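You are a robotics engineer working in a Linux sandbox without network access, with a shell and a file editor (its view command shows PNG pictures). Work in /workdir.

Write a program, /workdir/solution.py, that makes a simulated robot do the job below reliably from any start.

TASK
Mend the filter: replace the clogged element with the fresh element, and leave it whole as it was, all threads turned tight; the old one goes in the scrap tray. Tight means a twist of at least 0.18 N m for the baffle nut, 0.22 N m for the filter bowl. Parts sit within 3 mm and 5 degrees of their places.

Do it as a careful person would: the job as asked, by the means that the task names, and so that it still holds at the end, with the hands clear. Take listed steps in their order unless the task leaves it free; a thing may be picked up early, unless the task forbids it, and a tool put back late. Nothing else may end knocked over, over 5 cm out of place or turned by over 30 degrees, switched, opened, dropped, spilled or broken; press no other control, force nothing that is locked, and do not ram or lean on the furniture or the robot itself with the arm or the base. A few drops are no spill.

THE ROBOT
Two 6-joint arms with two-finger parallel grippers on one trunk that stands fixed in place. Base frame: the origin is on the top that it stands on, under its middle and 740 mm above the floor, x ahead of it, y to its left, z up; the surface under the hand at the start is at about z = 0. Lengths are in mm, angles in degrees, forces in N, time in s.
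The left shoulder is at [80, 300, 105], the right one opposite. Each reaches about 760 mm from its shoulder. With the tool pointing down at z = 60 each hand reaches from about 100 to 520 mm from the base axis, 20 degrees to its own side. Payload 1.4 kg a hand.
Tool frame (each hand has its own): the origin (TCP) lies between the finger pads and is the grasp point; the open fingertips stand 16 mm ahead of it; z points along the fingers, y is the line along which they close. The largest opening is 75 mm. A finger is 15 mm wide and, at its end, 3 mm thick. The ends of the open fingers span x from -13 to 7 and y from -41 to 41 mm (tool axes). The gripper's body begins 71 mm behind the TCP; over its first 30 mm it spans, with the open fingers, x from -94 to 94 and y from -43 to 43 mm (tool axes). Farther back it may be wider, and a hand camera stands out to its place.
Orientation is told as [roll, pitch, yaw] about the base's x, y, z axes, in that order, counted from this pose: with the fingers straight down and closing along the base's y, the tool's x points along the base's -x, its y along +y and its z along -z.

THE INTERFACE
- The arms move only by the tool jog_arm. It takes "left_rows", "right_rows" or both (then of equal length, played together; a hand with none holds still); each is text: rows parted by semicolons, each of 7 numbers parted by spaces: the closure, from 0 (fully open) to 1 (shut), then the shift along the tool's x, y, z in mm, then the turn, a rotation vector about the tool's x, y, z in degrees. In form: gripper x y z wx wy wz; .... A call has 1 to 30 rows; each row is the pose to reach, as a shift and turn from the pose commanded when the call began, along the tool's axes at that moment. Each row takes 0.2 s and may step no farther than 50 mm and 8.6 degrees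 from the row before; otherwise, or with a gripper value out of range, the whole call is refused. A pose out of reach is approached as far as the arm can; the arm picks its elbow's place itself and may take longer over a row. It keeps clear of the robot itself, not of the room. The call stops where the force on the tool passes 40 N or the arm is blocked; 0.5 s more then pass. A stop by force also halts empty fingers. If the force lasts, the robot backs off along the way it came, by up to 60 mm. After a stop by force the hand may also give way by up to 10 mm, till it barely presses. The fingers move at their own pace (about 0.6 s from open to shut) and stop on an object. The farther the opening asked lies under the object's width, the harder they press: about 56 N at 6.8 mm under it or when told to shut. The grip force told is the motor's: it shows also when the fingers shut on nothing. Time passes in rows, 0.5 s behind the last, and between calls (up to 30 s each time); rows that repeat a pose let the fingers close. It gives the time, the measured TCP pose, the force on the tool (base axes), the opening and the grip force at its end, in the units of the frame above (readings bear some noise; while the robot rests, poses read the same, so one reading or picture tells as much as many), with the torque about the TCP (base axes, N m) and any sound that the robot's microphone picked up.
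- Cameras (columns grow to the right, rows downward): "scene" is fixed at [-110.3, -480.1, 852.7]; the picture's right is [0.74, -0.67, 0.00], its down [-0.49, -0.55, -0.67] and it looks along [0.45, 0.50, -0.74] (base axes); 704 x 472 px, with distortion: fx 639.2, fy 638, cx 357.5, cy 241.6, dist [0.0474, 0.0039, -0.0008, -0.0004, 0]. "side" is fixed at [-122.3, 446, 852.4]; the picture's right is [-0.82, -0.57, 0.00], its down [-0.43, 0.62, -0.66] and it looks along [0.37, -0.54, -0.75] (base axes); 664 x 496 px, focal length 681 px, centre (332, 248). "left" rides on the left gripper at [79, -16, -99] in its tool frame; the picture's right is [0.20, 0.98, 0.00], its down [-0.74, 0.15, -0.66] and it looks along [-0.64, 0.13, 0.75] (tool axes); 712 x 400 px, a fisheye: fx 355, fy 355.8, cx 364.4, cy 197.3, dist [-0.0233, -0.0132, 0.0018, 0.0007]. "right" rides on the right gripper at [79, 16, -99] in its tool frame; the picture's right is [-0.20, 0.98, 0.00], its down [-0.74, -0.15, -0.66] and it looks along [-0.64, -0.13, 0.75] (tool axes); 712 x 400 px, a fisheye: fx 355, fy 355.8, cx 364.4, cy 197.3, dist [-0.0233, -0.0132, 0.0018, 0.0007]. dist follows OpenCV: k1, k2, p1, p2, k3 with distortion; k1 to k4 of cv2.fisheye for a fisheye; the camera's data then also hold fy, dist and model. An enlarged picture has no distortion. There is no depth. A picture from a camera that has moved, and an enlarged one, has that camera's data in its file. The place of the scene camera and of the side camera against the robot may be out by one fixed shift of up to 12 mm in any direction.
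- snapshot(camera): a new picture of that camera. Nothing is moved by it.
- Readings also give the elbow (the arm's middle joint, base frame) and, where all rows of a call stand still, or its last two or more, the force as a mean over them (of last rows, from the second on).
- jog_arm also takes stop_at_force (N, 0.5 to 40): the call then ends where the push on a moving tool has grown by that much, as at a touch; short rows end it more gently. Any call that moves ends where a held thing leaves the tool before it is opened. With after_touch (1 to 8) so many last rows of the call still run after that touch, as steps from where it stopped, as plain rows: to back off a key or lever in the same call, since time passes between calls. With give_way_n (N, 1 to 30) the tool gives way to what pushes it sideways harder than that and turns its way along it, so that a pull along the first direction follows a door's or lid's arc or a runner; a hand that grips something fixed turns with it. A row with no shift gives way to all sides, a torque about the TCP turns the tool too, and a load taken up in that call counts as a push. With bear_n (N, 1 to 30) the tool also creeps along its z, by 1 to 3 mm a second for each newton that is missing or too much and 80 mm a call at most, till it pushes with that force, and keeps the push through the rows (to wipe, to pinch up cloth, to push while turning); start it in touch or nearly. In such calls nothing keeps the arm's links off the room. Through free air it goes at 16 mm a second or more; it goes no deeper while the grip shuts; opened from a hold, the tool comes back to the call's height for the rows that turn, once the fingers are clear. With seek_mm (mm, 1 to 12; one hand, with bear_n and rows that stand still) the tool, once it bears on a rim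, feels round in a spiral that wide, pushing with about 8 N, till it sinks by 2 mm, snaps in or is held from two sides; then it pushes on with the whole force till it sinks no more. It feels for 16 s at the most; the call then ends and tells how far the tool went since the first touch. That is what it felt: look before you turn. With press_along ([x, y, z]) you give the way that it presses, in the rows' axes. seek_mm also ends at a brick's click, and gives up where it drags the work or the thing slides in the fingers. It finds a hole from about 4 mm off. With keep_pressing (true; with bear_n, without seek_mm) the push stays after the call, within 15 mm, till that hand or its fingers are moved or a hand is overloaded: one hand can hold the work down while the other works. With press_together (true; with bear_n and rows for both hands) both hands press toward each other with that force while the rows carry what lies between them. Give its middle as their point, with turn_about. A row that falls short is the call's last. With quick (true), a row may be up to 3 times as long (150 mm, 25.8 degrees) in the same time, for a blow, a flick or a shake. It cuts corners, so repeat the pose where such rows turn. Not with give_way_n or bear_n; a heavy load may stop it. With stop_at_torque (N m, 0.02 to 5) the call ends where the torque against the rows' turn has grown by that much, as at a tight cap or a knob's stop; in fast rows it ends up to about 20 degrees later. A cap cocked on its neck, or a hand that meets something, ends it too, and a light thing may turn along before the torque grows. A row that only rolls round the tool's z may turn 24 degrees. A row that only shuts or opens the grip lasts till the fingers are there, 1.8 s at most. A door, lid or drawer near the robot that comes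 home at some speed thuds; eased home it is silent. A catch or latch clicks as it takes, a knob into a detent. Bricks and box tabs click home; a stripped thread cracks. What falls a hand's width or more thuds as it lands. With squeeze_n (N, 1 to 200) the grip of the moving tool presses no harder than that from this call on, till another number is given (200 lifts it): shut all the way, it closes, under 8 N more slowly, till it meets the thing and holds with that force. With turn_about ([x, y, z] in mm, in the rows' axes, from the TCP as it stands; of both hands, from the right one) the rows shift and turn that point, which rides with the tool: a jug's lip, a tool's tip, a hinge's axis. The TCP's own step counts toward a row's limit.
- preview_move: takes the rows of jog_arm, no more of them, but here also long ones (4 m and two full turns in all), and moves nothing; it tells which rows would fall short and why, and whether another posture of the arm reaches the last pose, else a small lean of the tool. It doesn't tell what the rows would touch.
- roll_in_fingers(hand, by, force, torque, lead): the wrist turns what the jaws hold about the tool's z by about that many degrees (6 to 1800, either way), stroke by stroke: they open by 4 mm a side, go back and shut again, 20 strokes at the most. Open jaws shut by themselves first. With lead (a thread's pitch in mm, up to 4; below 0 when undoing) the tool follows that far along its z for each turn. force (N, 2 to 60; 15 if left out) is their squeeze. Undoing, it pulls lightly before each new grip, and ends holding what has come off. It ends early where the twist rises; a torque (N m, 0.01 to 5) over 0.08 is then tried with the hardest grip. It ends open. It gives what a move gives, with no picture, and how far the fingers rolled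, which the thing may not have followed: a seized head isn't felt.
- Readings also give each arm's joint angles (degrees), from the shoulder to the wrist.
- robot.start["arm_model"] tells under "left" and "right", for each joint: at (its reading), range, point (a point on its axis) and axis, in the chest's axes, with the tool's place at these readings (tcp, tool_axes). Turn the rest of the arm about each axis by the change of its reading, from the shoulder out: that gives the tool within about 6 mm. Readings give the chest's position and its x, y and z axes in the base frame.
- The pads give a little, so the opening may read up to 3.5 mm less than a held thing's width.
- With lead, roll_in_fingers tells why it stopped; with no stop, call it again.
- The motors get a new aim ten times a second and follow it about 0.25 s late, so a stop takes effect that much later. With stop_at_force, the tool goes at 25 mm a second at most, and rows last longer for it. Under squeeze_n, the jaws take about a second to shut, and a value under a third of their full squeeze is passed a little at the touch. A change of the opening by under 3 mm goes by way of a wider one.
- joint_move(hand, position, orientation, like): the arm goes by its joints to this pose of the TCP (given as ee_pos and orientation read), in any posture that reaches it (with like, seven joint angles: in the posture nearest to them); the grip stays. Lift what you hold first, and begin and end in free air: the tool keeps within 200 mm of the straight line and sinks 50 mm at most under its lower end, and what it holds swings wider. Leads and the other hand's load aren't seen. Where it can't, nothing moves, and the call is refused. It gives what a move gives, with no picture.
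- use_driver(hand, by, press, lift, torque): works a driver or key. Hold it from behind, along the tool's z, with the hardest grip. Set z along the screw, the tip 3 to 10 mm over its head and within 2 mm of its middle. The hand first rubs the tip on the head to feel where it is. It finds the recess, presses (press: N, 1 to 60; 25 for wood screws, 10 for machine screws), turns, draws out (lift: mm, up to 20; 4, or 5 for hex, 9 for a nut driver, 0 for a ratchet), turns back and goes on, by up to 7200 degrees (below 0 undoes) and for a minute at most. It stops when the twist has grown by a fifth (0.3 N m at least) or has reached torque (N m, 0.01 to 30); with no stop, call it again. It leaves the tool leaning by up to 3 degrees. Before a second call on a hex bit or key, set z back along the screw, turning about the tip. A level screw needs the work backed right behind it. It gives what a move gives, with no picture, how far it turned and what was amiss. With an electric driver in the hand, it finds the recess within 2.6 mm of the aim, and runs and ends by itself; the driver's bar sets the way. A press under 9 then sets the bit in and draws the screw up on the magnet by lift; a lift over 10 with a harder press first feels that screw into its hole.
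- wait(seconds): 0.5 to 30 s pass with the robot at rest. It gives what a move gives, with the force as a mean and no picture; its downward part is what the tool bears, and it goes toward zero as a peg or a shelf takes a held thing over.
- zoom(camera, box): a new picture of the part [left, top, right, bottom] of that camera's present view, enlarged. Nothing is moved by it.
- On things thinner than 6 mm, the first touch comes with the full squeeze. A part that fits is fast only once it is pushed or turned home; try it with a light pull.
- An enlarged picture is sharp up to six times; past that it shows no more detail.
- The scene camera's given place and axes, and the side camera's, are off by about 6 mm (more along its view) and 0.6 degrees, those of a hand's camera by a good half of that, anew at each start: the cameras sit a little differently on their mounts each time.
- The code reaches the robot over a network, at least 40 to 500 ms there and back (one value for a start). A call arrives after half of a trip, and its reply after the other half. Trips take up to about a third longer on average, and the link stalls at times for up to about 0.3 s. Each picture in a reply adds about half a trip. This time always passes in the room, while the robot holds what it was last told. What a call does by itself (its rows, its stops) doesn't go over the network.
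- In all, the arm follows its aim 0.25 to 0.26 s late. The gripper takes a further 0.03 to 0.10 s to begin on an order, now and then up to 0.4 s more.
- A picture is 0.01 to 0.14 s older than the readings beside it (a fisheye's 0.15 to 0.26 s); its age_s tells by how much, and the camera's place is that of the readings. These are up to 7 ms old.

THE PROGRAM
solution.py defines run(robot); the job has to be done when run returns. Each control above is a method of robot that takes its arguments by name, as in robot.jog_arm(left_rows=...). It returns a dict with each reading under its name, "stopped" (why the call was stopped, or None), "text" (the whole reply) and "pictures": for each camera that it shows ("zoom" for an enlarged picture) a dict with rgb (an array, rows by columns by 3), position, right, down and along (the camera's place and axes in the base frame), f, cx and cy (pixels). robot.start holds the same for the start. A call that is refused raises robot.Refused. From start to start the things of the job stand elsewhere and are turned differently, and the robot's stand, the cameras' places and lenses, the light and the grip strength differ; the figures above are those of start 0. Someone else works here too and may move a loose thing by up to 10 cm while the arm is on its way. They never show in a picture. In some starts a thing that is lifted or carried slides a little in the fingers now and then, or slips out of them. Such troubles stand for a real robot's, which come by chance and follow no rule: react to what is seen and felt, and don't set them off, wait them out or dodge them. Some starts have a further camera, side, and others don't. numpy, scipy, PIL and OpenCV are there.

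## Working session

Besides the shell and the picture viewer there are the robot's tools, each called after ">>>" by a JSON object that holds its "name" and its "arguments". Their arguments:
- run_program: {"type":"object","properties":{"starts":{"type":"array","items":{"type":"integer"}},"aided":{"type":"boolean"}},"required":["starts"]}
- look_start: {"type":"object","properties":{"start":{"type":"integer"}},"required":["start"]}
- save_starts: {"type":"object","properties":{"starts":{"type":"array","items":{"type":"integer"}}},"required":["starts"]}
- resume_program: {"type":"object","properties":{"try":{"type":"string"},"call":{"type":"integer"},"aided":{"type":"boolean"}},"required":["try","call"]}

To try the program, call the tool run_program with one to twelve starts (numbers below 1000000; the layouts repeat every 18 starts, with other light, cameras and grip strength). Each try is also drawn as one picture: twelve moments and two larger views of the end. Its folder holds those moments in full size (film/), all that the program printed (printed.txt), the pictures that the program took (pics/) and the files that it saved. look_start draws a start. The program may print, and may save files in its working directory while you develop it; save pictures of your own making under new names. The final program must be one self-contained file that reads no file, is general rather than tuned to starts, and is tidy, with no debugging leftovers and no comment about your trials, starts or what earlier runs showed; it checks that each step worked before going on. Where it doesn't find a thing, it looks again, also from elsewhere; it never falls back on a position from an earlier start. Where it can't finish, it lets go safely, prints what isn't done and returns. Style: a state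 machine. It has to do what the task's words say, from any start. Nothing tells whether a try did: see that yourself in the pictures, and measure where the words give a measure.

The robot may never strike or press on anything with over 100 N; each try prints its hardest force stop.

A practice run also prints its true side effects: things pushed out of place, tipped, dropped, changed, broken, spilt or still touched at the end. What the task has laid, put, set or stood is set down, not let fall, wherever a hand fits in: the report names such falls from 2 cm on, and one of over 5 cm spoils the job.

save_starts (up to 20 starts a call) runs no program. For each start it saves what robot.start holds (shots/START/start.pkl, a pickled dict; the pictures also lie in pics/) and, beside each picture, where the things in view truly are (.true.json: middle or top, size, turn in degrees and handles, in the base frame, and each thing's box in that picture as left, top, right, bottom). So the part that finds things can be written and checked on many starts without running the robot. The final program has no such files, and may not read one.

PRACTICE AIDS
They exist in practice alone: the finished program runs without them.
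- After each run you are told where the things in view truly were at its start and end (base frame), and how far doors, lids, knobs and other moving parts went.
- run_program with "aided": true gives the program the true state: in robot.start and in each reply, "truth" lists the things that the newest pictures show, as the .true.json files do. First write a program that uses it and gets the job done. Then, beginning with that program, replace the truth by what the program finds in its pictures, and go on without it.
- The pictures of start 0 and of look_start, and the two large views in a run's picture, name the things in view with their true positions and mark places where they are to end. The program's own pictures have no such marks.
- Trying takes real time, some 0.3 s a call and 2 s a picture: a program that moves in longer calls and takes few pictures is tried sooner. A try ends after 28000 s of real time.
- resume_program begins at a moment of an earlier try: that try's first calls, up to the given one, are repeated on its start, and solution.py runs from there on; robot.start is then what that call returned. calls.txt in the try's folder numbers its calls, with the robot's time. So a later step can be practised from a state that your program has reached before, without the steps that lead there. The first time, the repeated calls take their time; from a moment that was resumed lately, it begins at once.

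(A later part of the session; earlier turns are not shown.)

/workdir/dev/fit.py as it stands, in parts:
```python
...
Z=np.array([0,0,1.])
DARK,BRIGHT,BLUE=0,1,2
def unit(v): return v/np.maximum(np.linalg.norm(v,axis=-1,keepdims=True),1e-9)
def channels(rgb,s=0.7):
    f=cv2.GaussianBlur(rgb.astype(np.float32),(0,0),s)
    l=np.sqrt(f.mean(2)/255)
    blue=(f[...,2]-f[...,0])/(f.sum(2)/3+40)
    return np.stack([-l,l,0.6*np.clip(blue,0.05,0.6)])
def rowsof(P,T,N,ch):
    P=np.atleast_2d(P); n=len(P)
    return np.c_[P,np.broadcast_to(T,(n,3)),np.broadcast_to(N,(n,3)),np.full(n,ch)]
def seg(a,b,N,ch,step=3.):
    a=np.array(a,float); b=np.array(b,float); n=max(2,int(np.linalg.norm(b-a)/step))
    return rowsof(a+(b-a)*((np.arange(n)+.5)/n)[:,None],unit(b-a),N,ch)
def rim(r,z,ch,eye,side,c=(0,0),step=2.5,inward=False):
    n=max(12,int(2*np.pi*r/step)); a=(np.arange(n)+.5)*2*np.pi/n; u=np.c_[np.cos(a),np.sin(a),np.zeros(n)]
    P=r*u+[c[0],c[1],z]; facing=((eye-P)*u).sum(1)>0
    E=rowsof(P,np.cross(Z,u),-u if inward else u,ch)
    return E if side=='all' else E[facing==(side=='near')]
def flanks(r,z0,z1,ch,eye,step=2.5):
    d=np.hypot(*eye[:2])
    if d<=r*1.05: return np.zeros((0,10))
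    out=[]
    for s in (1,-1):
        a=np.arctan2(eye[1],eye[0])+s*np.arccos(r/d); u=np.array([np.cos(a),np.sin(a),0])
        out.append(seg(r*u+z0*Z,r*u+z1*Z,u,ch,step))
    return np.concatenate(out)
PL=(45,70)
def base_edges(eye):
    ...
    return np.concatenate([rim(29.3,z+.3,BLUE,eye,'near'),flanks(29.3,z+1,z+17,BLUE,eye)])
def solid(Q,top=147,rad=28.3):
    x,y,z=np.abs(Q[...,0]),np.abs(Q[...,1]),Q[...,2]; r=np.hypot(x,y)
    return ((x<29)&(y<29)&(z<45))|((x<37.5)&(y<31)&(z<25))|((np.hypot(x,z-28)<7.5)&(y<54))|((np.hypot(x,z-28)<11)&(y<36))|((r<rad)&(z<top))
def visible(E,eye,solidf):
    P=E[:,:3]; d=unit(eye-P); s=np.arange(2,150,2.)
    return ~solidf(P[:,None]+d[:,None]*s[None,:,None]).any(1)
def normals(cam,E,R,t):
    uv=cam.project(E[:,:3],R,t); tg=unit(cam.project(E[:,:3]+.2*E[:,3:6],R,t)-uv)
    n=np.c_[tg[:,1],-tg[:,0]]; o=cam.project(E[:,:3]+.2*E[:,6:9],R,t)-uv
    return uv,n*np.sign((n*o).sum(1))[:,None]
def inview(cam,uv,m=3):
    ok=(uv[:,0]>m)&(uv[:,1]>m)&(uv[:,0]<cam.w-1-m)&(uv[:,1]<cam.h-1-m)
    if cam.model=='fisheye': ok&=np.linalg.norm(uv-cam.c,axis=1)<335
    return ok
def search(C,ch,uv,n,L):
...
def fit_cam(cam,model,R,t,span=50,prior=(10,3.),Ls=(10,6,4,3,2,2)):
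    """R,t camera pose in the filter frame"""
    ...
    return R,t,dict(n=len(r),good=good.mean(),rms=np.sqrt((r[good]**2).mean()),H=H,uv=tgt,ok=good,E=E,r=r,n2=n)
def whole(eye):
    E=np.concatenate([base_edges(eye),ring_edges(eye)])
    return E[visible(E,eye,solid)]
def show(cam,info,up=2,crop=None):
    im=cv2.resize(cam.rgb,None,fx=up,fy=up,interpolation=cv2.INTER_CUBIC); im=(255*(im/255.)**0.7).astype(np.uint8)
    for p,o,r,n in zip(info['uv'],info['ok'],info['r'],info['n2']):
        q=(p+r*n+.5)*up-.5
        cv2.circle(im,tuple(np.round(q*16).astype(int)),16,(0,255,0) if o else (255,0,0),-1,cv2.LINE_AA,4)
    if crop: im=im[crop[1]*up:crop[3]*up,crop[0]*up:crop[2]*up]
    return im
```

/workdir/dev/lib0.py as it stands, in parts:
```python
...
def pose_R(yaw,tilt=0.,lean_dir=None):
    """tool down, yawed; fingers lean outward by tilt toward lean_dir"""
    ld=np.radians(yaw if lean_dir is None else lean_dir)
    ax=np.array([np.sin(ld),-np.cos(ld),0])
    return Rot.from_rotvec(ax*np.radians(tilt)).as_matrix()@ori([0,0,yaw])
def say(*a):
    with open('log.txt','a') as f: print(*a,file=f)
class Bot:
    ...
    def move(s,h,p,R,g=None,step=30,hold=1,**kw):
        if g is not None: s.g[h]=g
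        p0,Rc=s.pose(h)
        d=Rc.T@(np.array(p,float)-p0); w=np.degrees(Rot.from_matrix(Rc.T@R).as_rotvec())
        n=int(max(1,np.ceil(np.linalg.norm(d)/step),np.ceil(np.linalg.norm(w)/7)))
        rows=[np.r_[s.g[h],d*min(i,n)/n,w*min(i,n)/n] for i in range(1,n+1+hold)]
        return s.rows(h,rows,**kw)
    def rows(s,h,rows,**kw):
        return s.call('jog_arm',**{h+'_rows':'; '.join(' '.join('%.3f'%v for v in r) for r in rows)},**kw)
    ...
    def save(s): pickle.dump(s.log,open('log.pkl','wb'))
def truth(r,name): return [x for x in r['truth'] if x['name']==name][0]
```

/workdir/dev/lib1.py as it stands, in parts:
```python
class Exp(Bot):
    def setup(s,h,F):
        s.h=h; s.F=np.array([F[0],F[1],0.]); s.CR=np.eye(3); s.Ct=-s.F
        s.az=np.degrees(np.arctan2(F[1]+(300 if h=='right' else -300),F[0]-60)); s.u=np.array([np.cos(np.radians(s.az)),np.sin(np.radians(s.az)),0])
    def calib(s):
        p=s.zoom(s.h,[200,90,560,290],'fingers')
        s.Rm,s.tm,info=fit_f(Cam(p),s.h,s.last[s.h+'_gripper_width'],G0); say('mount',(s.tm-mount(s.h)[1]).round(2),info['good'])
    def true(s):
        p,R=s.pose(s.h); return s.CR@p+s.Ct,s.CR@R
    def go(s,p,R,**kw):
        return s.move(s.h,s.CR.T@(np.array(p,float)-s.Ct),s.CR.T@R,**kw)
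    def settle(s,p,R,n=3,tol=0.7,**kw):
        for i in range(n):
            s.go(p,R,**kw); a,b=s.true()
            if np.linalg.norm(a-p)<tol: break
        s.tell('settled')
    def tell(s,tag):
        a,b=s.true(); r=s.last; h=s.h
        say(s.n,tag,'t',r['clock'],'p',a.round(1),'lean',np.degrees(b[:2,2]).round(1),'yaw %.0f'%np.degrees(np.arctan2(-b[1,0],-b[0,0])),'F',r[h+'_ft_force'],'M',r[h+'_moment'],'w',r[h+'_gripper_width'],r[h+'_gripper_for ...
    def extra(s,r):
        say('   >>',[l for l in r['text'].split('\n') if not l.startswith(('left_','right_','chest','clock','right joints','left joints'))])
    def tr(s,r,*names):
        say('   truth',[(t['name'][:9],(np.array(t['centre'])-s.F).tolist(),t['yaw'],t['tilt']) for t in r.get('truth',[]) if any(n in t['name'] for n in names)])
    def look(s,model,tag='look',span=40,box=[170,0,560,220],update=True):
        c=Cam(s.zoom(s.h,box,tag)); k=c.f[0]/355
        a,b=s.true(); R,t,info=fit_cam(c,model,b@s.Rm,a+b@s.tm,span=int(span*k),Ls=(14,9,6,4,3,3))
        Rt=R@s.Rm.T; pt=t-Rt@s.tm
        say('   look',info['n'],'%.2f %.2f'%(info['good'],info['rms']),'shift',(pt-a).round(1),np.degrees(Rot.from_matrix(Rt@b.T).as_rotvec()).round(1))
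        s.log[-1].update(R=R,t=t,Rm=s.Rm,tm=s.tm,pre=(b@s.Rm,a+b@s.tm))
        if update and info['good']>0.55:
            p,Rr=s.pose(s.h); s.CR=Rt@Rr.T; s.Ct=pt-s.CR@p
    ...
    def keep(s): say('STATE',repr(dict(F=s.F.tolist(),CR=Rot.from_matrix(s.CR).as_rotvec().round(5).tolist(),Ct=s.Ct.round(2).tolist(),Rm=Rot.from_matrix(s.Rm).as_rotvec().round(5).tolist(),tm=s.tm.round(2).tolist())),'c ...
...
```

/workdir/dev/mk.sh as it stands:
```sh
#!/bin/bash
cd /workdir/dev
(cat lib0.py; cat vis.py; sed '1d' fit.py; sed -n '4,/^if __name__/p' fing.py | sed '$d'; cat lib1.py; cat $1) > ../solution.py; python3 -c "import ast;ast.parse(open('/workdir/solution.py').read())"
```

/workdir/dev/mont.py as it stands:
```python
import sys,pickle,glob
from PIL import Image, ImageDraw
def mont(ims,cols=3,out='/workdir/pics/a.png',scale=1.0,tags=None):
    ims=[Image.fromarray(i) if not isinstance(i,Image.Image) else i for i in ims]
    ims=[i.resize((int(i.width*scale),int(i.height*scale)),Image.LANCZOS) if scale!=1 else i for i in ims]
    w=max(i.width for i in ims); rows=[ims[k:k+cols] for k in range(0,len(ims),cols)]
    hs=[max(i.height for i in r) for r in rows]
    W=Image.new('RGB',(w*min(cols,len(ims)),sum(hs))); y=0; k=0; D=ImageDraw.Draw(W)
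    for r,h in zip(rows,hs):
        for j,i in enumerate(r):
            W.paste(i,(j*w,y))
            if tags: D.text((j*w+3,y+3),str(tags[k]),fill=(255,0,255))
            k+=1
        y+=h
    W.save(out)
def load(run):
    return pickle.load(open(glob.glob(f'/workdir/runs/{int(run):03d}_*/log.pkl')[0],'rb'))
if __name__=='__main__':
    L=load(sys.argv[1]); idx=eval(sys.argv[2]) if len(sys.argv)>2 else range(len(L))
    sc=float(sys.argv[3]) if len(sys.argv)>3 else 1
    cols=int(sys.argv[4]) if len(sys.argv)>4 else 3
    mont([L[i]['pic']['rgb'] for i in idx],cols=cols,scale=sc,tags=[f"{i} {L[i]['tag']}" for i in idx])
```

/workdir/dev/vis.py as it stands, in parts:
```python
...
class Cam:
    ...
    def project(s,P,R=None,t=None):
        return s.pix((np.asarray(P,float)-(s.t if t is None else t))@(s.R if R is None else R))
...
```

View /workdir/pics/a.png

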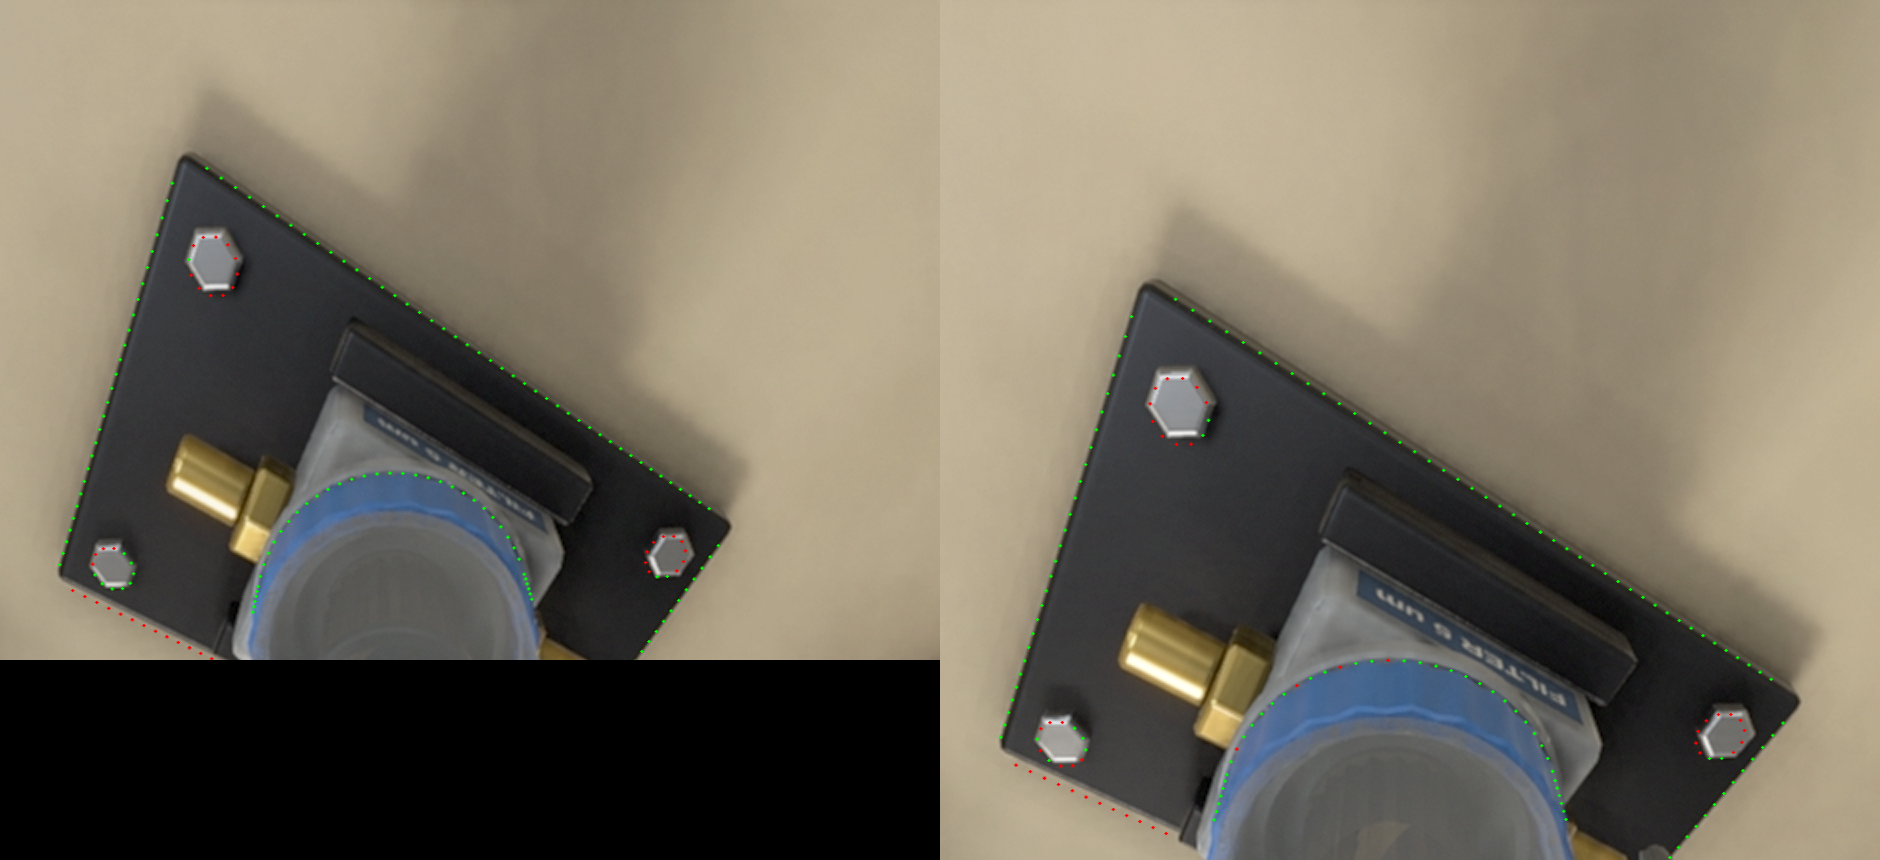

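```bash
cd /workdir/dev; python3 - <<'EOF'
s=open('fit.py').read()
a=s.index("PL=(45,70)"); b=s.index("def solid(")
new='''SG=dict(px=45.,py=70.,bx=33.,by=58.,br=5.3,bz=13.5,ba=0.,pr=6.,pz=28.,pt=53.,rr=29.3,rz=50.3,rf=29.3,nr=3.,nt=147.)
def base_edges(eye,g=SG):
    E=[]; PL=(g['px'],g['py'])
    for ax in (0,1):
        for s in (1,-1):
            n=np.zeros(3); n[ax]=s; t=np.zeros(3); t[1-ax]=(42,67)[1-ax]
            v=unit(np.array([(eye@n)-PL[ax],eye[2]-5])); 
            if 0.03<v[0]<0.5: continue
            m=np.array([v[1],-v[0]])
            zc=1.5 if v[0]>0.03 else 8.5
            c=n*(PL[ax]-1.5+1.5*m[0])+Z*(zc+1.5*m[1])
            E.append(seg(c-t,c+t,n,DARK,3.9))
    for a in (1,-1):
        for b in (1,-1):
            ang=np.radians(g['ba']+60*np.arange(7)); V=np.c_[np.cos(ang),np.sin(ang),np.zeros(7)]; c=np.array([g['bx']*a,g['by']*b,g['bz']])
            for i in range(6):
                p,q=c+g['br']*V[i],c+g['br']*V[i+1]
                E.append(rowsof(p+np.array([.3,.7])[:,None]*(q-p),unit(q-p),V[i]+V[i+1],BRIGHT))
    for s in (1,-1):
        c=np.array([0,0,g['pz']]); v=(eye-c)*[1,0,1]; d=np.linalg.norm(v)
        for k in (1,-1):
            a=np.arctan2(v[2],v[0])+k*np.arccos(g['pr']/d); u=np.array([np.cos(a),0,np.sin(a)])
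            E.append(seg(c+u*g['pr']+[0,s*39,0],c+u*g['pr']+[0,s*51,0],u,BRASS,1.9))
    return np.concatenate(E)
def ring_edges(eye,g=SG):
    return np.concatenate([rim(g['rr'],g['rz'],BLUE,eye,'near',n=72),flanks(g['rf'],51,67,BLUE,eye)])
'''
s=s[:a]+new+s[b:]
s=s.replace("step=2.5,inward=False):\n    n=max(12,int(2*np.pi*r/step));","step=2.5,inward=False,n=None):\n    n=n or max(12,int(2*np.pi*r/step));")
s=s.replace("DARK,BRIGHT,BLUE=0,1,2","DARK,BRIGHT,BLUE,BRASS=0,1,2,3").replace("0.6*np.clip(blue,0.05,0.6)])","0.6*np.clip(blue,0.05,0.6),np.clip(f[...,0]-f[...,2],10,60)/150])")
s=s.replace("def whole(eye):\n    E=np.concatenate([base_edges(eye),ring_edges(eye)])\n    return E[visible(E,eye,solid)]","def whole_raw(eye,g=SG): return np.concatenate([base_edges(eye,g),ring_edges(eye,g)])\ndef whole(eye,g=SG):\n    E=whole_raw(eye,g)\n    return E[visible(E,eye,solid)]")
s=s.replace("((np.hypot(x,z-28)<7.5)&(y<54))","((np.hypot(x,z-28)<5.5)&(y<54))")
open('fit.py','w').write(s)
EOF
cat > shape.py <<'EOF'
from fit import *
def refine(views,raw,solidf,g,keys,L=3,its=4,sig=2.):
    """views: [cam,R,t]; joint refinement of shape dict g"""
    g0=dict(g)
    for it in range(its):
        Hs=np.eye(len(keys))/sig**2; bs=Hs@np.array([g[k]-g0[k] for k in keys]); st=[]; keep=[]
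        for v in views:
            c,R,t=v[:3]; rw=v[3] if len(v)>3 else raw; sf=v[4] if len(v)>4 else solidf
            E=rw(t,g); uv,n=normals(c,E,R,t); ok=visible(E,t,sf)&inview(c,uv); 
            dE=[(rw(t,{**g,k:g[k]+1e-4})[:,:3]-E[:,:3])[ok]/1e-4 for k in keys]; E,uv,n=E[ok],uv[ok],n[ok]
            off,gg=search(channels(c.rgb),E[:,9].astype(int),uv,n,L)
            f=lambda x:((c.project(E[:,:3]+sum(a*d for a,d in zip(x[6:],dE)),Rot.from_rotvec(np.radians(x[3:6])).as_matrix()@R,t+x[:3])-uv)*n).sum(1)-off
            r=-off; J=np.stack([(f(e*1e-3)-r)/1e-3 for e in np.eye(6+len(keys))],1)
            W=np.clip(gg/.03,0,1)/(1+(r/(L/3))**2); H=J.T@(J*W[:,None]); b=J.T@(W*r)
            H[:6,:6]+=np.diag([1e-1]*3+[1]*3)
            K=H[6:,:6]@np.linalg.inv(H[:6,:6]); Hs+=H[6:,6:]-K@H[:6,6:]; bs+=b[6:]-K@b[:6]; keep.append((H,b)); st.append(np.mean((np.abs(r)<1)&(gg>.015)))
        dg=-np.linalg.solve(Hs,bs)
        for k,d in zip(keys,dg): g[k]+=d
        for v,(H,b) in zip(views,keep):
            x=-np.linalg.solve(H[:6,:6],b[:6]+H[:6,6:]@dg); v[1]=Rot.from_rotvec(np.radians(x[3:])).as_matrix()@v[1]; v[2]=v[2]+x[:3]
    print({k:round(float(g[k]),2) for k in keys},np.round(st,2))
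    return g
EOF
cat > t9.py <<'EOF'
from shape import *
from mont import *
V=[[c,c.R,c.t] for c in pickle.load(open('geo_views.pkl','rb'))]
L=load(7)
V+=[[Cam(l['pic']),l['R'],l['t']] for l in L[1:]]
best=None
for ba in (0,15,30,45):
    W=[list(v) for v in V]; g=dict(SG,ba=ba)
    g=refine(W,whole_raw,solid,g,['br','bz','ba'],L=5,its=5,sig=20)
    if ba==30: best=(W,g)
W,g=best
g=refine(W,whole_raw,solid,g,['px','py','bx','by','br','bz','ba','pr','pz','rr','rf'],L=3,its=5)
ims=[]
for v in W[7:9]:
    R,t,info=fit_cam(v[0],lambda e:whole(e,g),v[1],v[2],span=0,Ls=(3,3)); ims.append(show(v[0],info,2,(130,50,600,470)))
mont(ims,cols=2,scale=.8)
EOF
python3 t9.py
```

```text
{'br': 5.48, 'bz': 14.51, 'ba': 1.31} [0.84 0.78 0.79 0.86 0.85 0.87 0.88 0.83 0.89 0.88 0.85 0.87 0.8 ]
{'br': 5.48, 'bz': 14.51, 'ba': 1.45} [0.83 0.78 0.8  0.85 0.84 0.87 0.88 0.83 0.9  0.88 0.85 0.86 0.8 ]
{'br': 5.65, 'bz': 14.44, 'ba': 11.2} [0.83 0.76 0.78 0.83 0.8  0.86 0.84 0.85 0.83 0.82 0.8  0.83 0.75]
{'br': 5.49, 'bz': 14.5, 'ba': 61.02} [0.84 0.79 0.8  0.85 0.84 0.86 0.88 0.84 0.89 0.88 0.85 0.87 0.8 ]
{'px': 44.5, 'py': 69.57, 'bx': 33.1, 'by': 58.02, 'br': 5.48, 'bz': 14.53, 'ba': 4.15, 'pr': 5.81, 'pz': 28.31, 'rr': 28.9, 'rf': 29.03} [0.96 0.9  0.96 0.96 0.93 0.9  0.96 0.91 0.94 0.88 0.93 0.87 0.92]
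```

```bash
cd /workdir/dev; sed -i 's/^SG=.*/SG=dict(px=44.5,py=69.6,bx=33.05,by=58.,br=5.48,bz=14.5,ba=1.,pr=5.8,pz=28.3,pt=53.,rr=28.9,rz=50.3,rf=29.0,nr=3.,nt=147.)/' fit.py
cat >> lib1.py <<'EOF'
    def grip(s,w,n=None,rows=1):
        s.g[s.h]=float(np.clip(1-w/75,0,1)); kw={} if n is None else dict(squeeze_n=n)
        r=s.rows(s.h,[np.r_[s.g[s.h],np.zeros(6)]]*rows,**kw); return r
    def turn(s,deg,dz=0.,step=8.,hold=0,**kw):
        n=int(np.ceil(abs(deg)/step))
        return s.rows(s.h,[np.r_[s.g[s.h],0,0,dz*min(i,n)/n,0,0,deg*min(i,n)/n] for i in range(1,n+1+hold)],**kw)
    def shift(s,d,n=1,hold=1,**kw):
        return s.rows(s.h,[np.r_[s.g[s.h],np.array(d,float)*min(i,n)/n,0,0,0] for i in range(1,n+1+hold)],**kw)
EOF
cat > e6.py <<'EOF'
def run(robot):
    b=Exp(robot); h='right'
    b.setup(h,truth(robot.start,'filter bowl')['centre']); az=b.az
    try:
        b.move(h,[260,-290,170],pose_R(0,0),hold=3); b.calib()
        b.go(-50*b.u+[0,0,180],pose_R(az-30,5,az),hold=2); b.look(whole)
        b.settle([0,0,172],pose_R(az,5,az)); b.look(whole)
        b.settle([0,0,105],pose_R(az)); b.look(whole)
        b.settle([0,0,105],pose_R(az-80)); b.look(whole); b.settle([0,0,105],pose_R(az-80)); b.keep()
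        r=b.grip(0,25); b.tell('grip'); b.extra(r)
        for i in range(8):
            r=b.turn(-3,hold=2); b.tell('t'); b.tr(r,'bowl')
        r=b.turn(-136,-0.8); b.tell('t'); b.tr(r,'bowl')
        for i in range(7):
            r=b.shift([0,0,-8]); b.tell('pull'); b.tr(r,'bowl')
            r=b.shift([0,0,8]);
            b.grip(75); r=b.turn(160,0.8); b.tell('back'); b.tr(r,'bowl')
            b.grip(0,25); b.tell('grip'); r=b.turn(-160,-0.8); b.tell('t'); b.tr(r,'bowl')
        b.keep()
    finally: b.save()
EOF
./mk.sh e6.py
```

```text
(no output)
```

>>> {"name": "run_program", "arguments": {"starts": [1], "aided": true}}

```text
start 1: the program ran to its end; ended at 133 s after 70 calls; force stops 0; side effects: filter bowl is still touched; picture: runs/008_start1/film.png
truly, at the start (base frame, mm): fresh element middle [399.0, -196.0, 20.0], turned -103.0 degrees; baffle nut middle [280.0, -110.0, 99.0], turned -90.0 degrees; filter bowl middle [280.0, -110.0, 99.0], turned -90.0 degrees; clogged element middle [280.0, -110.0, 70.0], turned -90.0 degrees; scrap tray top [290.0, 110.0, 4.0], turned -90.0 degrees; scrap tray middle [290.0, 110.0, 13.0], turned -90.0 degrees; leaflet middle [621.0, -136.0, 133.0], turned -86.0 degrees
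truly, at the end (base frame, mm): fresh element middle [399.0, -196.0, 20.0], turned -103.0 degrees; baffle nut middle [280.0, -110.0, 99.0], turned -90.0 degrees; filter bowl middle [280.0, -110.0, 105.0], turned -61.0 degrees; clogged element middle [280.0, -110.0, 70.0], turned -90.0 degrees; scrap tray top [290.0, 110.0, 4.0], turned -90.0 degrees; scrap tray middle [290.0, 110.0, 13.0], turned -90.0 degrees; leaflet middle [621.0, -136.0, 133.0], turned -86.0 degrees
```

```bash
cd /workdir; cat runs/008*/log.txt | sed 's/filter bo//; s/   truth//' | tr -d "[]()'," | awk '/^ +[-0-9]/{printf " |%s", $0; next} {printf "\n%s", $0}'
```

```text
mount  2.36  2.44 -3.24 0.8823529411764706
   look 170 0.94 0.38 shift -3.5  7.2  0.6  2.5 -2.   0.1
7 settled t 9.1 p   0.7   0.3 172.3 lean 3.8 3.1 yaw 41 F 0.8 -0.5 0.0 M 0.03 -0.05 -0.01 w 75.3 0.1 q4 85 q6 -1 
   look 143 0.92 0.39 shift  0.   0.  -4.1  0.   0.2 -0.3
11 settled t 12.8 p  -0.4   0.6 103.8 lean -0.3 -0.1 yaw 41 F -0.3 0.5 0.1 M 0.04 0.01 -0.03 w 75.3 0.0 q4 76 q6 -1 
   look 142 0.89 0.39 shift -1.8 -2.7 -1.4 0.1 0.  0.1
14 settled t 17.4 p -1.000e-01  1.000e-01  1.047e+02 lean 0.2 0.  yaw -39 F -0.2 0.4 0.9 M 0.01 0.03 0.0 w 75.3 0.0 q4 75 q6 71 
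   look 129 0.81 0.40 shift  1.  -1.5  2.3 -0.4 -0.5  0.1
18 settled t 20.8 p  2.000e-01 -1.000e-01  1.059e+02 lean 0. 0. yaw -39 F -0.5 -0.1 -1.4 M 0.01 -0.03 0.0 w 75.3 0.2 q4 75 q6 71 
STATE {F: 280.0 -110.0 0.0 CR: 0.03882 -0.03871 0.0008 Ct: -277.95 120.31 -5.85 Rm: -0.51448 -0.63147 1.69337 tm: 81.36 18.44 -102.74} calls 18
19 grip t 22.5 p  -0.4   1.2 105.8 lean -0.   0.3 yaw -39 F 0.3 0.6 1.2 M -0.13 0.14 0.03 w 55.0 23.0 q4 74 q6 71 
   >> 
20 t t 23.7 p  -0.4   1.3 105.9 lean -0.1  0.2 yaw -38 F -2.4 -0.9 -0.5 M 0.21 -0.3 -0.4 w 55.0 22.8 q4 75 q6 70  |  0.0 0.0 99.0 -89.0 0
21 t t 24.9 p  -0.3   1.1 106.  lean -0.3  0.4 yaw -36 F -2.7 0.1 0.8 M 0.18 -0.22 -0.36 w 55.0 23.0 q4 75 q6 68  |  0.0 0.0 99.0 -87.0 0
22 t t 26.1 p  -0.5   1.2 106.1 lean -0.5  0.3 yaw -33 F -2.9 -0.6 0.5 M 0.24 -0.26 -0.37 w 55.0 22.0 q4 75 q6 65  |  0.0 0.0 99.0 -84.0 0
23 t t 27.2 p  -0.5   1.2 106.2 lean -0.6  0.4 yaw -30 F -2.6 -1.4 -0.6 M 0.21 -0.21 -0.39 w 55.0 23.2 q4 75 q6 62  |  0.0 0.0 99.0 -82.0 0
24 t t 28.4 p  -0.4   1.  106.2 lean -0.4  0.3 yaw -27 F -1.1 -2.0 -0.3 M 0.26 -0.13 -0.36 w 54.9 22.2 q4 75 q6 59  |  0.0 0.0 99.0 -79.0 0
25 t t 29.6 p  -0.5   0.8 106.4 lean -0.6  0.5 yaw -23 F -1.8 -1.6 0.7 M -0.07 0.03 -0.27 w 54.9 22.0 q4 75 q6 56  |  0.0 0.0 99.0 -76.0 0
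26 t t 30.7 p  -0.3   0.7 106.4 lean -0.3  0.4 yaw -20 F -0.5 -0.8 0.2 M 0.06 -0.02 -0.24 w 54.9 22.3 q4 75 q6 53  |  0.0 0.0 99.0 -73.0 0
27 t t 31.9 p  -0.3   0.6 106.6 lean -0.4  0.4 yaw -17 F 0.0 -1.3 0.6 M -0.31 0.12 -0.16 w 54.9 22.1 q4 75 q6 50  |  0.0 0.0 99.0 -70.0 0
28 t t 35.9 p   2.9  -1.9 108.3 lean  0.4 -0.3 yaw 120 F 1.8 1.7 3.8 M -0.08 0.02 -0.1 w 54.5 22.3 q4 75 q6 -72  |  0.0 0.0 100.0 67.0 0
29 pull t 36.9 p   2.2  -2.7 108.5 lean  0.3 -0.5 yaw 120 F -0.8 -1.9 -5.8 M -0.07 -0.15 -0.05 w 54.5 21.4 q4 75 q6 -72  |  0.0 0.0 100.0 67.0 0
32 back t 43.4 p   0.7   1.7 104.7 lean -0.3  0.2 yaw -39 F -0.2 0.1 0.7 M 0.04 -0.01 0.01 w 74.6 0.1 q4 74 q6 71  |  0.0 0.0 100.0 67.0 0
33 grip t 45.0 p -1.00e-01  5.00e-01  1.04e+02 lean -0.4  0.1 yaw -39 F 1.8 1.1 0.7 M -0.11 0.18 0.01 w 54.9 23.3 q4 74 q6 71 
34 t t 49.6 p   3.1  -2.6 106.2 lean  0.6 -0.8 yaw 120 F -0.9 0.6 2.6 M 0.13 -0.28 -0.08 w 54.8 23.0 q4 75 q6 -72  |  0.0 0.0 100.0 -135.0 0
35 pull t 50.6 p   2.2  -3.  107.  lean  0.3 -0.9 yaw 120 F -0.5 -2.6 -5.9 M 0.16 -0.41 -0.01 w 54.8 23.3 q4 75 q6 -72  |  0.0 0.0 100.0 -135.0 0
38 back t 57.1 p   1.7   1.9 104.3 lean -0.3  0.  yaw -39 F 1.5 0.6 0.0 M -0.02 0.0 0.02 w 74.9 0.1 q4 74 q6 71  |  0.0 0.0 100.0 -135.0 0
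39 grip t 59.1 p   0.5   0.2 103.4 lean -0.3  0.  yaw -39 F 1.4 0.7 0.2 M -0.08 0.06 0.09 w 54.7 22.3 q4 74 q6 71 
40 t t 63.6 p   2.9  -1.9 106.1 lean  0.6 -0.6 yaw 120 F 1.4 -0.6 2.5 M 0.08 -0.11 -0.05 w 54.6 22.9 q4 75 q6 -72  |  0.0 0.0 101.0 23.0 0
41 pull t 64.6 p   2.   -2.8 106.5 lean  0.2 -0.8 yaw 120 F -1.0 -4.0 -6.6 M 0.18 -0.4 0.01 w 54.7 23.5 q4 75 q6 -72  |  0.0 0.0 101.0 23.0 0
44 back t 71.3 p   1.1   1.7 104.2 lean -0.3  0.1 yaw -39 F 0.3 0.6 0.8 M 0.02 0.06 0.04 w 74.9 0.1 q4 74 q6 71  |  0.0 0.0 101.0 23.0 0
45 grip t 73.1 p  -0.5   0.9 104.6 lean -0.3  0.1 yaw -39 F 1.0 1.0 -0.8 M -0.05 0.03 0.07 w 55.0 23.8 q4 74 q6 71 
46 t t 77.7 p   3.3  -3.1 107.1 lean  0.5 -0.6 yaw 120 F 1.4 2.1 2.4 M -0.09 -0.03 -0.09 w 55.0 23.1 q4 75 q6 -73  |  0.0 0.0 102.0 -178.0 0
47 pull t 78.6 p   2.4  -3.8 107.2 lean  0.3 -1.  yaw 120 F 0.1 -3.4 -6.3 M 0.17 -0.32 0.03 w 55.0 23.1 q4 75 q6 -73  |  0.0 0.0 102.0 -178.0 0
50 back t 85.2 p   0.    1.3 103.9 lean -0.5  0.  yaw -39 F 0.4 0.5 -1.3 M 0.04 0.0 0.01 w 74.7 0.0 q4 75 q6 71  |  0.0 0.0 102.0 -178.0 0
51 grip t 86.9 p  -0.6   0.8 104.  lean -0.3  0.2 yaw -39 F 0.0 -0.2 -0.2 M -0.01 0.02 -0.02 w 54.7 23.0 q4 74 q6 71 
52 t t 91.5 p   3.3  -2.8 106.7 lean  0.7 -0.7 yaw 120 F 2.8 0.3 1.7 M 0.06 0.1 -0.07 w 54.7 22.5 q4 75 q6 -72  |  0.0 0.0 103.0 -20.0 0
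53 pull t 92.5 p   2.6  -3.9 106.9 lean  0.5 -1.  yaw 120 F 0.4 -2.1 -6.4 M -0.03 -0.1 -0.07 w 54.7 22.9 q4 75 q6 -72  |  0.0 0.0 103.0 -20.0 0
56 back t 99.1 p  -0.6   1.4 104.4 lean -0.3  0.2 yaw -39 F -2.8 -1.3 -1.5 M 0.0 -0.08 -0.03 w 75.1 0.1 q4 74 q6 71  |  0.0 0.0 103.0 -20.0 0
57 grip t 100.9 p  -0.5   1.1 104.  lean -0.2  0.2 yaw -39 F -0.1 0.2 -0.1 M -0.02 0.07 0.03 w 54.9 22.9 q4 74 q6 71 
58 t t 105.5 p   3.2  -2.6 106.7 lean  0.6 -0.6 yaw 120 F 3.5 0.5 2.3 M 0.03 0.19 -0.09 w 54.9 23.6 q4 75 q6 -72  |  0.0 0.0 104.0 139.0 0
59 pull t 106.5 p   2.7  -3.4 107.  lean  0.3 -0.8 yaw 120 F -1.0 -3.6 -6.7 M 0.23 -0.43 0.04 w 54.9 23.0 q4 75 q6 -72  |  0.0 0.0 104.0 139.0 0
62 back t 113.0 p 1.000e-01 1.900e+00 1.038e+02 lean -0.4 -0.  yaw -39 F -0.9 -0.4 -0.1 M 0.0 -0.01 0.01 w 74.8 0.0 q4 74 q6 71  |  0.0 0.0 104.0 139.0 0
63 grip t 114.7 p  -0.3   0.7 103.4 lean -0.2 -0.  yaw -39 F 1.1 0.3 0.3 M -0.07 0.09 0.05 w 55.1 23.4 q4 74 q6 71 
64 t t 119.3 p   3.1  -2.3 106.  lean  0.3 -0.8 yaw 120 F 1.0 -0.6 0.2 M -0.06 -0.07 -0.04 w 54.8 23.1 q4 75 q6 -73  |  0.0 0.0 105.0 -63.0 0
65 pull t 120.3 p   3.1  -1.9 111.4 lean  0.2 -0.6 yaw 120 F -1.1 -0.4 -1.8 M -0.04 -0.02 -0.02 w 54.8 23.2 q4 76 q6 -73  |  0.0 1.0 110.0 -63.0 1
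68 back t 126.8 p   0.3   1.  104.5 lean -0.1  0.1 yaw -39 F 1.0 1.4 1.1 M 0.02 0.03 0.06 w 74.9 0.0 q4 74 q6 71  |  0.0 0.0 105.0 -63.0 0
69 grip t 128.6 p   0.2   0.5 104.3 lean -0.3  0.  yaw -39 F -0.5 -0.2 -0.2 M 0.16 -0.12 -0.02 w 54.8 23.4 q4 74 q6 71 
70 t t 133.0 p  -5.8  32.7 105.7 lean -1.1  7.6 yaw 103 F 2.0 3.5 1.3 M 0.04 0.05 0.06 w 18.3 0.0 q4 71 q6 -54 stopped in row 20 right hand: the held thing left the tool; the commanded pose is now the measured one |  0.0 0.0 105.0 -61.0 0
STATE {F: 280.0 -110.0 0.0 CR: 0.03882 -0.03871 0.0008 Ct: -277.95 120.31 -5.85 Rm: -0.51448 -0.63147 1.69337 tm: 81.36 18.44 -102.74} calls 70
```

```bash
cd /workdir/dev
sed -i 's/^def say(\*a):/np.set_printoptions(suppress=True)\ndef say(*a):/' lib0.py
cat > lg.sh <<'EOF'
#!/bin/bash
cat /workdir/runs/$(printf %03d $1)_start${2:-*}/log.txt | sed 's/filter bo/B/g; s/baffle nu/N/g; s/fresh ele/F/g; s/clogged e/C/g; s/   truth/@/' | tr -d "[]()'," | sed 's/\.0 / /g; s/  */ /g' | awk '/^@/{printf " |%s", substr($0,2); next} {printf "\n%s", $0}'; echo
EOF
chmod +x lg.sh
cat >> lib1.py <<'EOF'
    def box_on(s,P,m=10):
        c=Cam(s.r.start['pictures'][s.h]); a,b=s.true(); uv=c.project(np.array(P,float),b@s.Rm,a+b@s.tm)
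        lo=np.maximum(uv.min(0)-m,0); hi=np.minimum(uv.max(0)+m,[c.w,c.h]); return [lo[0],lo[1],hi[0],hi[1]]
    def see(s,model,top=147,**kw):
        return s.look(model,box=s.box_on([[45,70,0],[-45,70,0],[45,-70,0],[-45,-70,0],[0,0,top]]),**kw)
EOF
cat > e7.py <<'EOF'
def run(robot):
    b=Exp(robot); h='right'
    b.setup(h,truth(robot.start,'filter bowl')['centre']); az=b.az
    try:
        b.move(h,[260,-290,170],pose_R(0,0),hold=3); b.calib()
        b.go(-50*b.u+[0,0,180],pose_R(az-30,5,az),hold=2); b.look(whole)
        for off,z,tilt,dy in [(-50,180,5,0),(-50,180,5,-80),(-50,180,5,0),(-50,180,5,80),(-20,175,5,-40),(0,170,6,0),(0,140,0,0),(0,105,0,0),(0,105,0,-40),(0,105,0,-80),(0,105,0,-40),(0,105,0,0),(0,105,0,40),(0,105,0,80),(0,105,0,40),(0,105,0,0),(0,140,0,0),(0,140,0,-60),(0,140,0,60)]:
            b.settle(b.u*off+[0,0,z],pose_R(az+dy,tilt,az),n=2,hold=2); b.see(whole,tag=f'{off} {z} {tilt} {dy}',span=15)
    finally: b.save()
EOF
./mk.sh e7.py
```

```text
(no output)
```

>>> {"name": "run_program", "arguments": {"starts": [1,10], "aided": true}}

```text
start 1: the program ran to its end; ended at 82 s after 61 calls; force stops 0; side effects: none; picture: runs/009_start1/film.png
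truly, at the start (base frame, mm): fresh element middle [399.0, -196.0, 20.0], turned -103.0 degrees; baffle nut middle [280.0, -110.0, 99.0], turned -90.0 degrees; filter bowl middle [280.0, -110.0, 99.0], turned -90.0 degrees; clogged element middle [280.0, -110.0, 70.0], turned -90.0 degrees; scrap tray top [290.0, 110.0, 4.0], turned -90.0 degrees; scrap tray middle [290.0, 110.0, 13.0], turned -90.0 degrees; leaflet middle [621.0, -136.0, 133.0], turned -86.0 degrees
truly, at the end (base frame, mm): fresh element middle [399.0, -196.0, 20.0], turned -103.0 degrees; baffle nut middle [280.0, -110.0, 99.0], turned -90.0 degrees; filter bowl middle [280.0, -110.0, 99.0], turned -90.0 degrees; clogged element middle [280.0, -110.0, 70.0], turned -90.0 degrees; scrap tray top [290.0, 110.0, 4.0], turned -90.0 degrees; scrap tray middle [290.0, 110.0, 13.0], turned -90.0 degrees; leaflet middle [621.0, -136.0, 133.0], turned -86.0 degrees

start 10: the program ran to its end; ended at 93 s after 59 calls; force stops 0; side effects: none; picture: runs/009_start10/film.png
truly, at the start (base frame, mm): fresh element middle [174.0, -126.0, 20.0], turned -112.0 degrees; baffle nut middle [230.0, -10.0, 99.0], turned -90.0 degrees; filter bowl middle [230.0, -10.0, 99.0], turned -90.0 degrees; clogged element middle [230.0, -10.0, 70.0], turned -90.0 degrees; scrap tray top [240.0, 210.0, 4.0], turned -90.0 degrees; scrap tray middle [240.0, 210.0, 13.0], turned -90.0 degrees; leaflet middle [470.0, 7.0, 133.0], turned -86.0 degrees
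truly, at the end (base frame, mm): fresh element middle [174.0, -126.0, 20.0], turned -112.0 degrees; baffle nut middle [230.0, -10.0, 99.0], turned -90.0 degrees; filter bowl middle [230.0, -10.0, 99.0], turned -90.0 degrees; clogged element middle [230.0, -10.0, 70.0], turned -90.0 degrees; scrap tray top [240.0, 210.0, 4.0], turned -90.0 degrees; scrap tray middle [240.0, 210.0, 13.0], turned -90.0 degrees; leaflet middle [470.0, 7.0, 133.0], turned -86.0 degrees
```

```bash
cd /workdir/dev; ./lg.sh 9 | grep -E "look|mount"
```

```text
mount 2.36 2.44 -3.26 0.8758169934640523
 look 170 0.92 0.38 shift -3.5 7.3 0.7 2.5 -2. 0. 
 look 149 0.79 0.40 shift -0.4 1.2 -2.4 0.1 0.1 -0.1
 look 143 0.62 0.38 shift 0.6 -1.9 3.3 -0.4 -0.5 0.1
 look 149 0.81 0.39 shift -0.2 1.5 -3.1 0.4 0.5 -0.1
 look 127 0.82 0.23 shift -3.7 2. 0.1 0.3 0.6 0. 
 look 167 0.72 0.39 shift 3.9 -2.8 0.1 -0.4 -0.9 0.3
 look 130 0.75 0.45 shift -0.6 0.4 -2. 0. 0.3 -0.3
 look 141 0.69 0.36 shift -1. -1.1 -1.7 0.2 -0. -0.1
 look 134 0.71 0.34 shift -0.8 -1.4 0.1 0. 0.2 0.1
 look 162 0.67 0.33 shift 1.2 -1.6 1.2 -0.2 -0.2 -0. 
 look 106 0.71 0.46 shift 0. -1.1 1.2 -0.3 -0.9 0.2
 look 158 0.67 0.35 shift 0.8 0.5 -1.4 0.2 0.8 -0.4
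 look 138 0.70 0.39 shift -0.9 0.9 -1.2 0.3 0.2 0.1
 look 127 0.79 0.24 shift -1.6 1.2 -0.6 0.2 0.3 -0.1
 look 121 0.78 0.26 shift -1.6 0.8 1.1 -0. 0.3 0.1
 look 127 0.69 0.34 shift 0.3 0. 0.1 -0.1 -0.7 0.3
 look 131 0.71 0.41 shift 2.2 -0.9 -0.5 -0.2 -0.1 -0. 
 look 137 0.73 0.39 shift 1.7 1.2 0.2 0.1 -0. -0.2
 look 135 0.58 0.30 shift -0.6 -1.2 2.1 -0.3 -0.5 0.1
 look 93 0.83 0.22 shift -2. 2.5 -2.6 0.3 1. -0.2
mount -0.26 -0.34 -0.49 0.8758169934640523
 look 122 0.93 0.31 shift 1.8 -7.5 -2.1 -0.9 0.9 1.7
 look 112 0.77 0.38 shift 1.4 -0.4 -1.2 -0.1 0.2 0.1
 look 166 0.71 0.36 shift -3. 0.5 0.9 -0. 0. 0.2
 look 111 0.77 0.41 shift 2.9 -0.7 -1.1 0.1 -0.1 -0.2
 look 132 0.80 0.28 shift -0.7 1.6 -0.9 -0.7 0.1 0. 
 look 154 0.74 0.36 shift -0.3 -1.3 3. 0.6 0. 0.2
 look 111 0.79 0.37 shift 2.7 -0.6 0.3 -0.1 -0. -0.4
 look 137 0.79 0.35 shift 1.6 1.6 0.6 0.2 0.1 -0.1
 look 107 0.74 0.37 shift 0.5 0.2 -0.1 -0.1 0.1 0. 
 look 164 0.76 0.38 shift -1.6 0.2 0.8 -0. 0. 0.3
 look 126 0.69 0.37 shift -1.4 -0.1 -0.6 -0.1 -0.3 0. 
 look 160 0.70 0.38 shift 2.7 -0.5 0.7 0.2 0.2 -0.3
 look 107 0.73 0.33 shift 0.5 0.4 -0.8 0. 0. -0.1
 look 97 0.79 0.19 shift 0.2 0.7 -1.1 -0.1 0.1 0.1
 look 129 0.82 0.29 shift -1.3 -0. -0.8 -0.4 0. 0. 
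 look 96 0.80 0.23 shift 0.6 0.6 0.9 0.5 -0.1 0.2
 look 107 0.74 0.38 shift -0.4 -0.9 1.1 -0.1 -0.1 -0.1
 look 113 0.75 0.33 shift -0.8 0.1 -0.2 -0. -0.1 -0. 
 look 162 0.73 0.43 shift -1.7 -0.7 0.6 0. -0. 0.1
 look 118 0.82 0.25 shift 2.4 0.4 -1.9 -0.4 0.2 -0.4
```

```bash
cd /workdir/dev; cat > t10.py <<'EOF'
from fit import *
from mont import *
L=pickle.load(open('/workdir/runs/009_start1/log.pkl','rb')); ims=[]
for i in (9,11):
    l=L[i]; c=Cam(l['pic']); R,t,info=fit_cam(c,whole,l['R'],l['t'],span=0,Ls=(6,4,3,3)); print(c.f,c.rgb.shape,np.sqrt(np.diag(np.linalg.inv(info['H']))).round(2))
    ims.append(show(c,info,1))
mont(ims,cols=2)
EOF
python3 t10.py
```

```text
[750.6 750.6] (712, 712, 3) [0.31 0.29 0.22 0.07 0.1  0.07]
[754.6 754.6] (712, 712, 3) [0.55 0.27 0.34 0.08 0.17 0.11]
```

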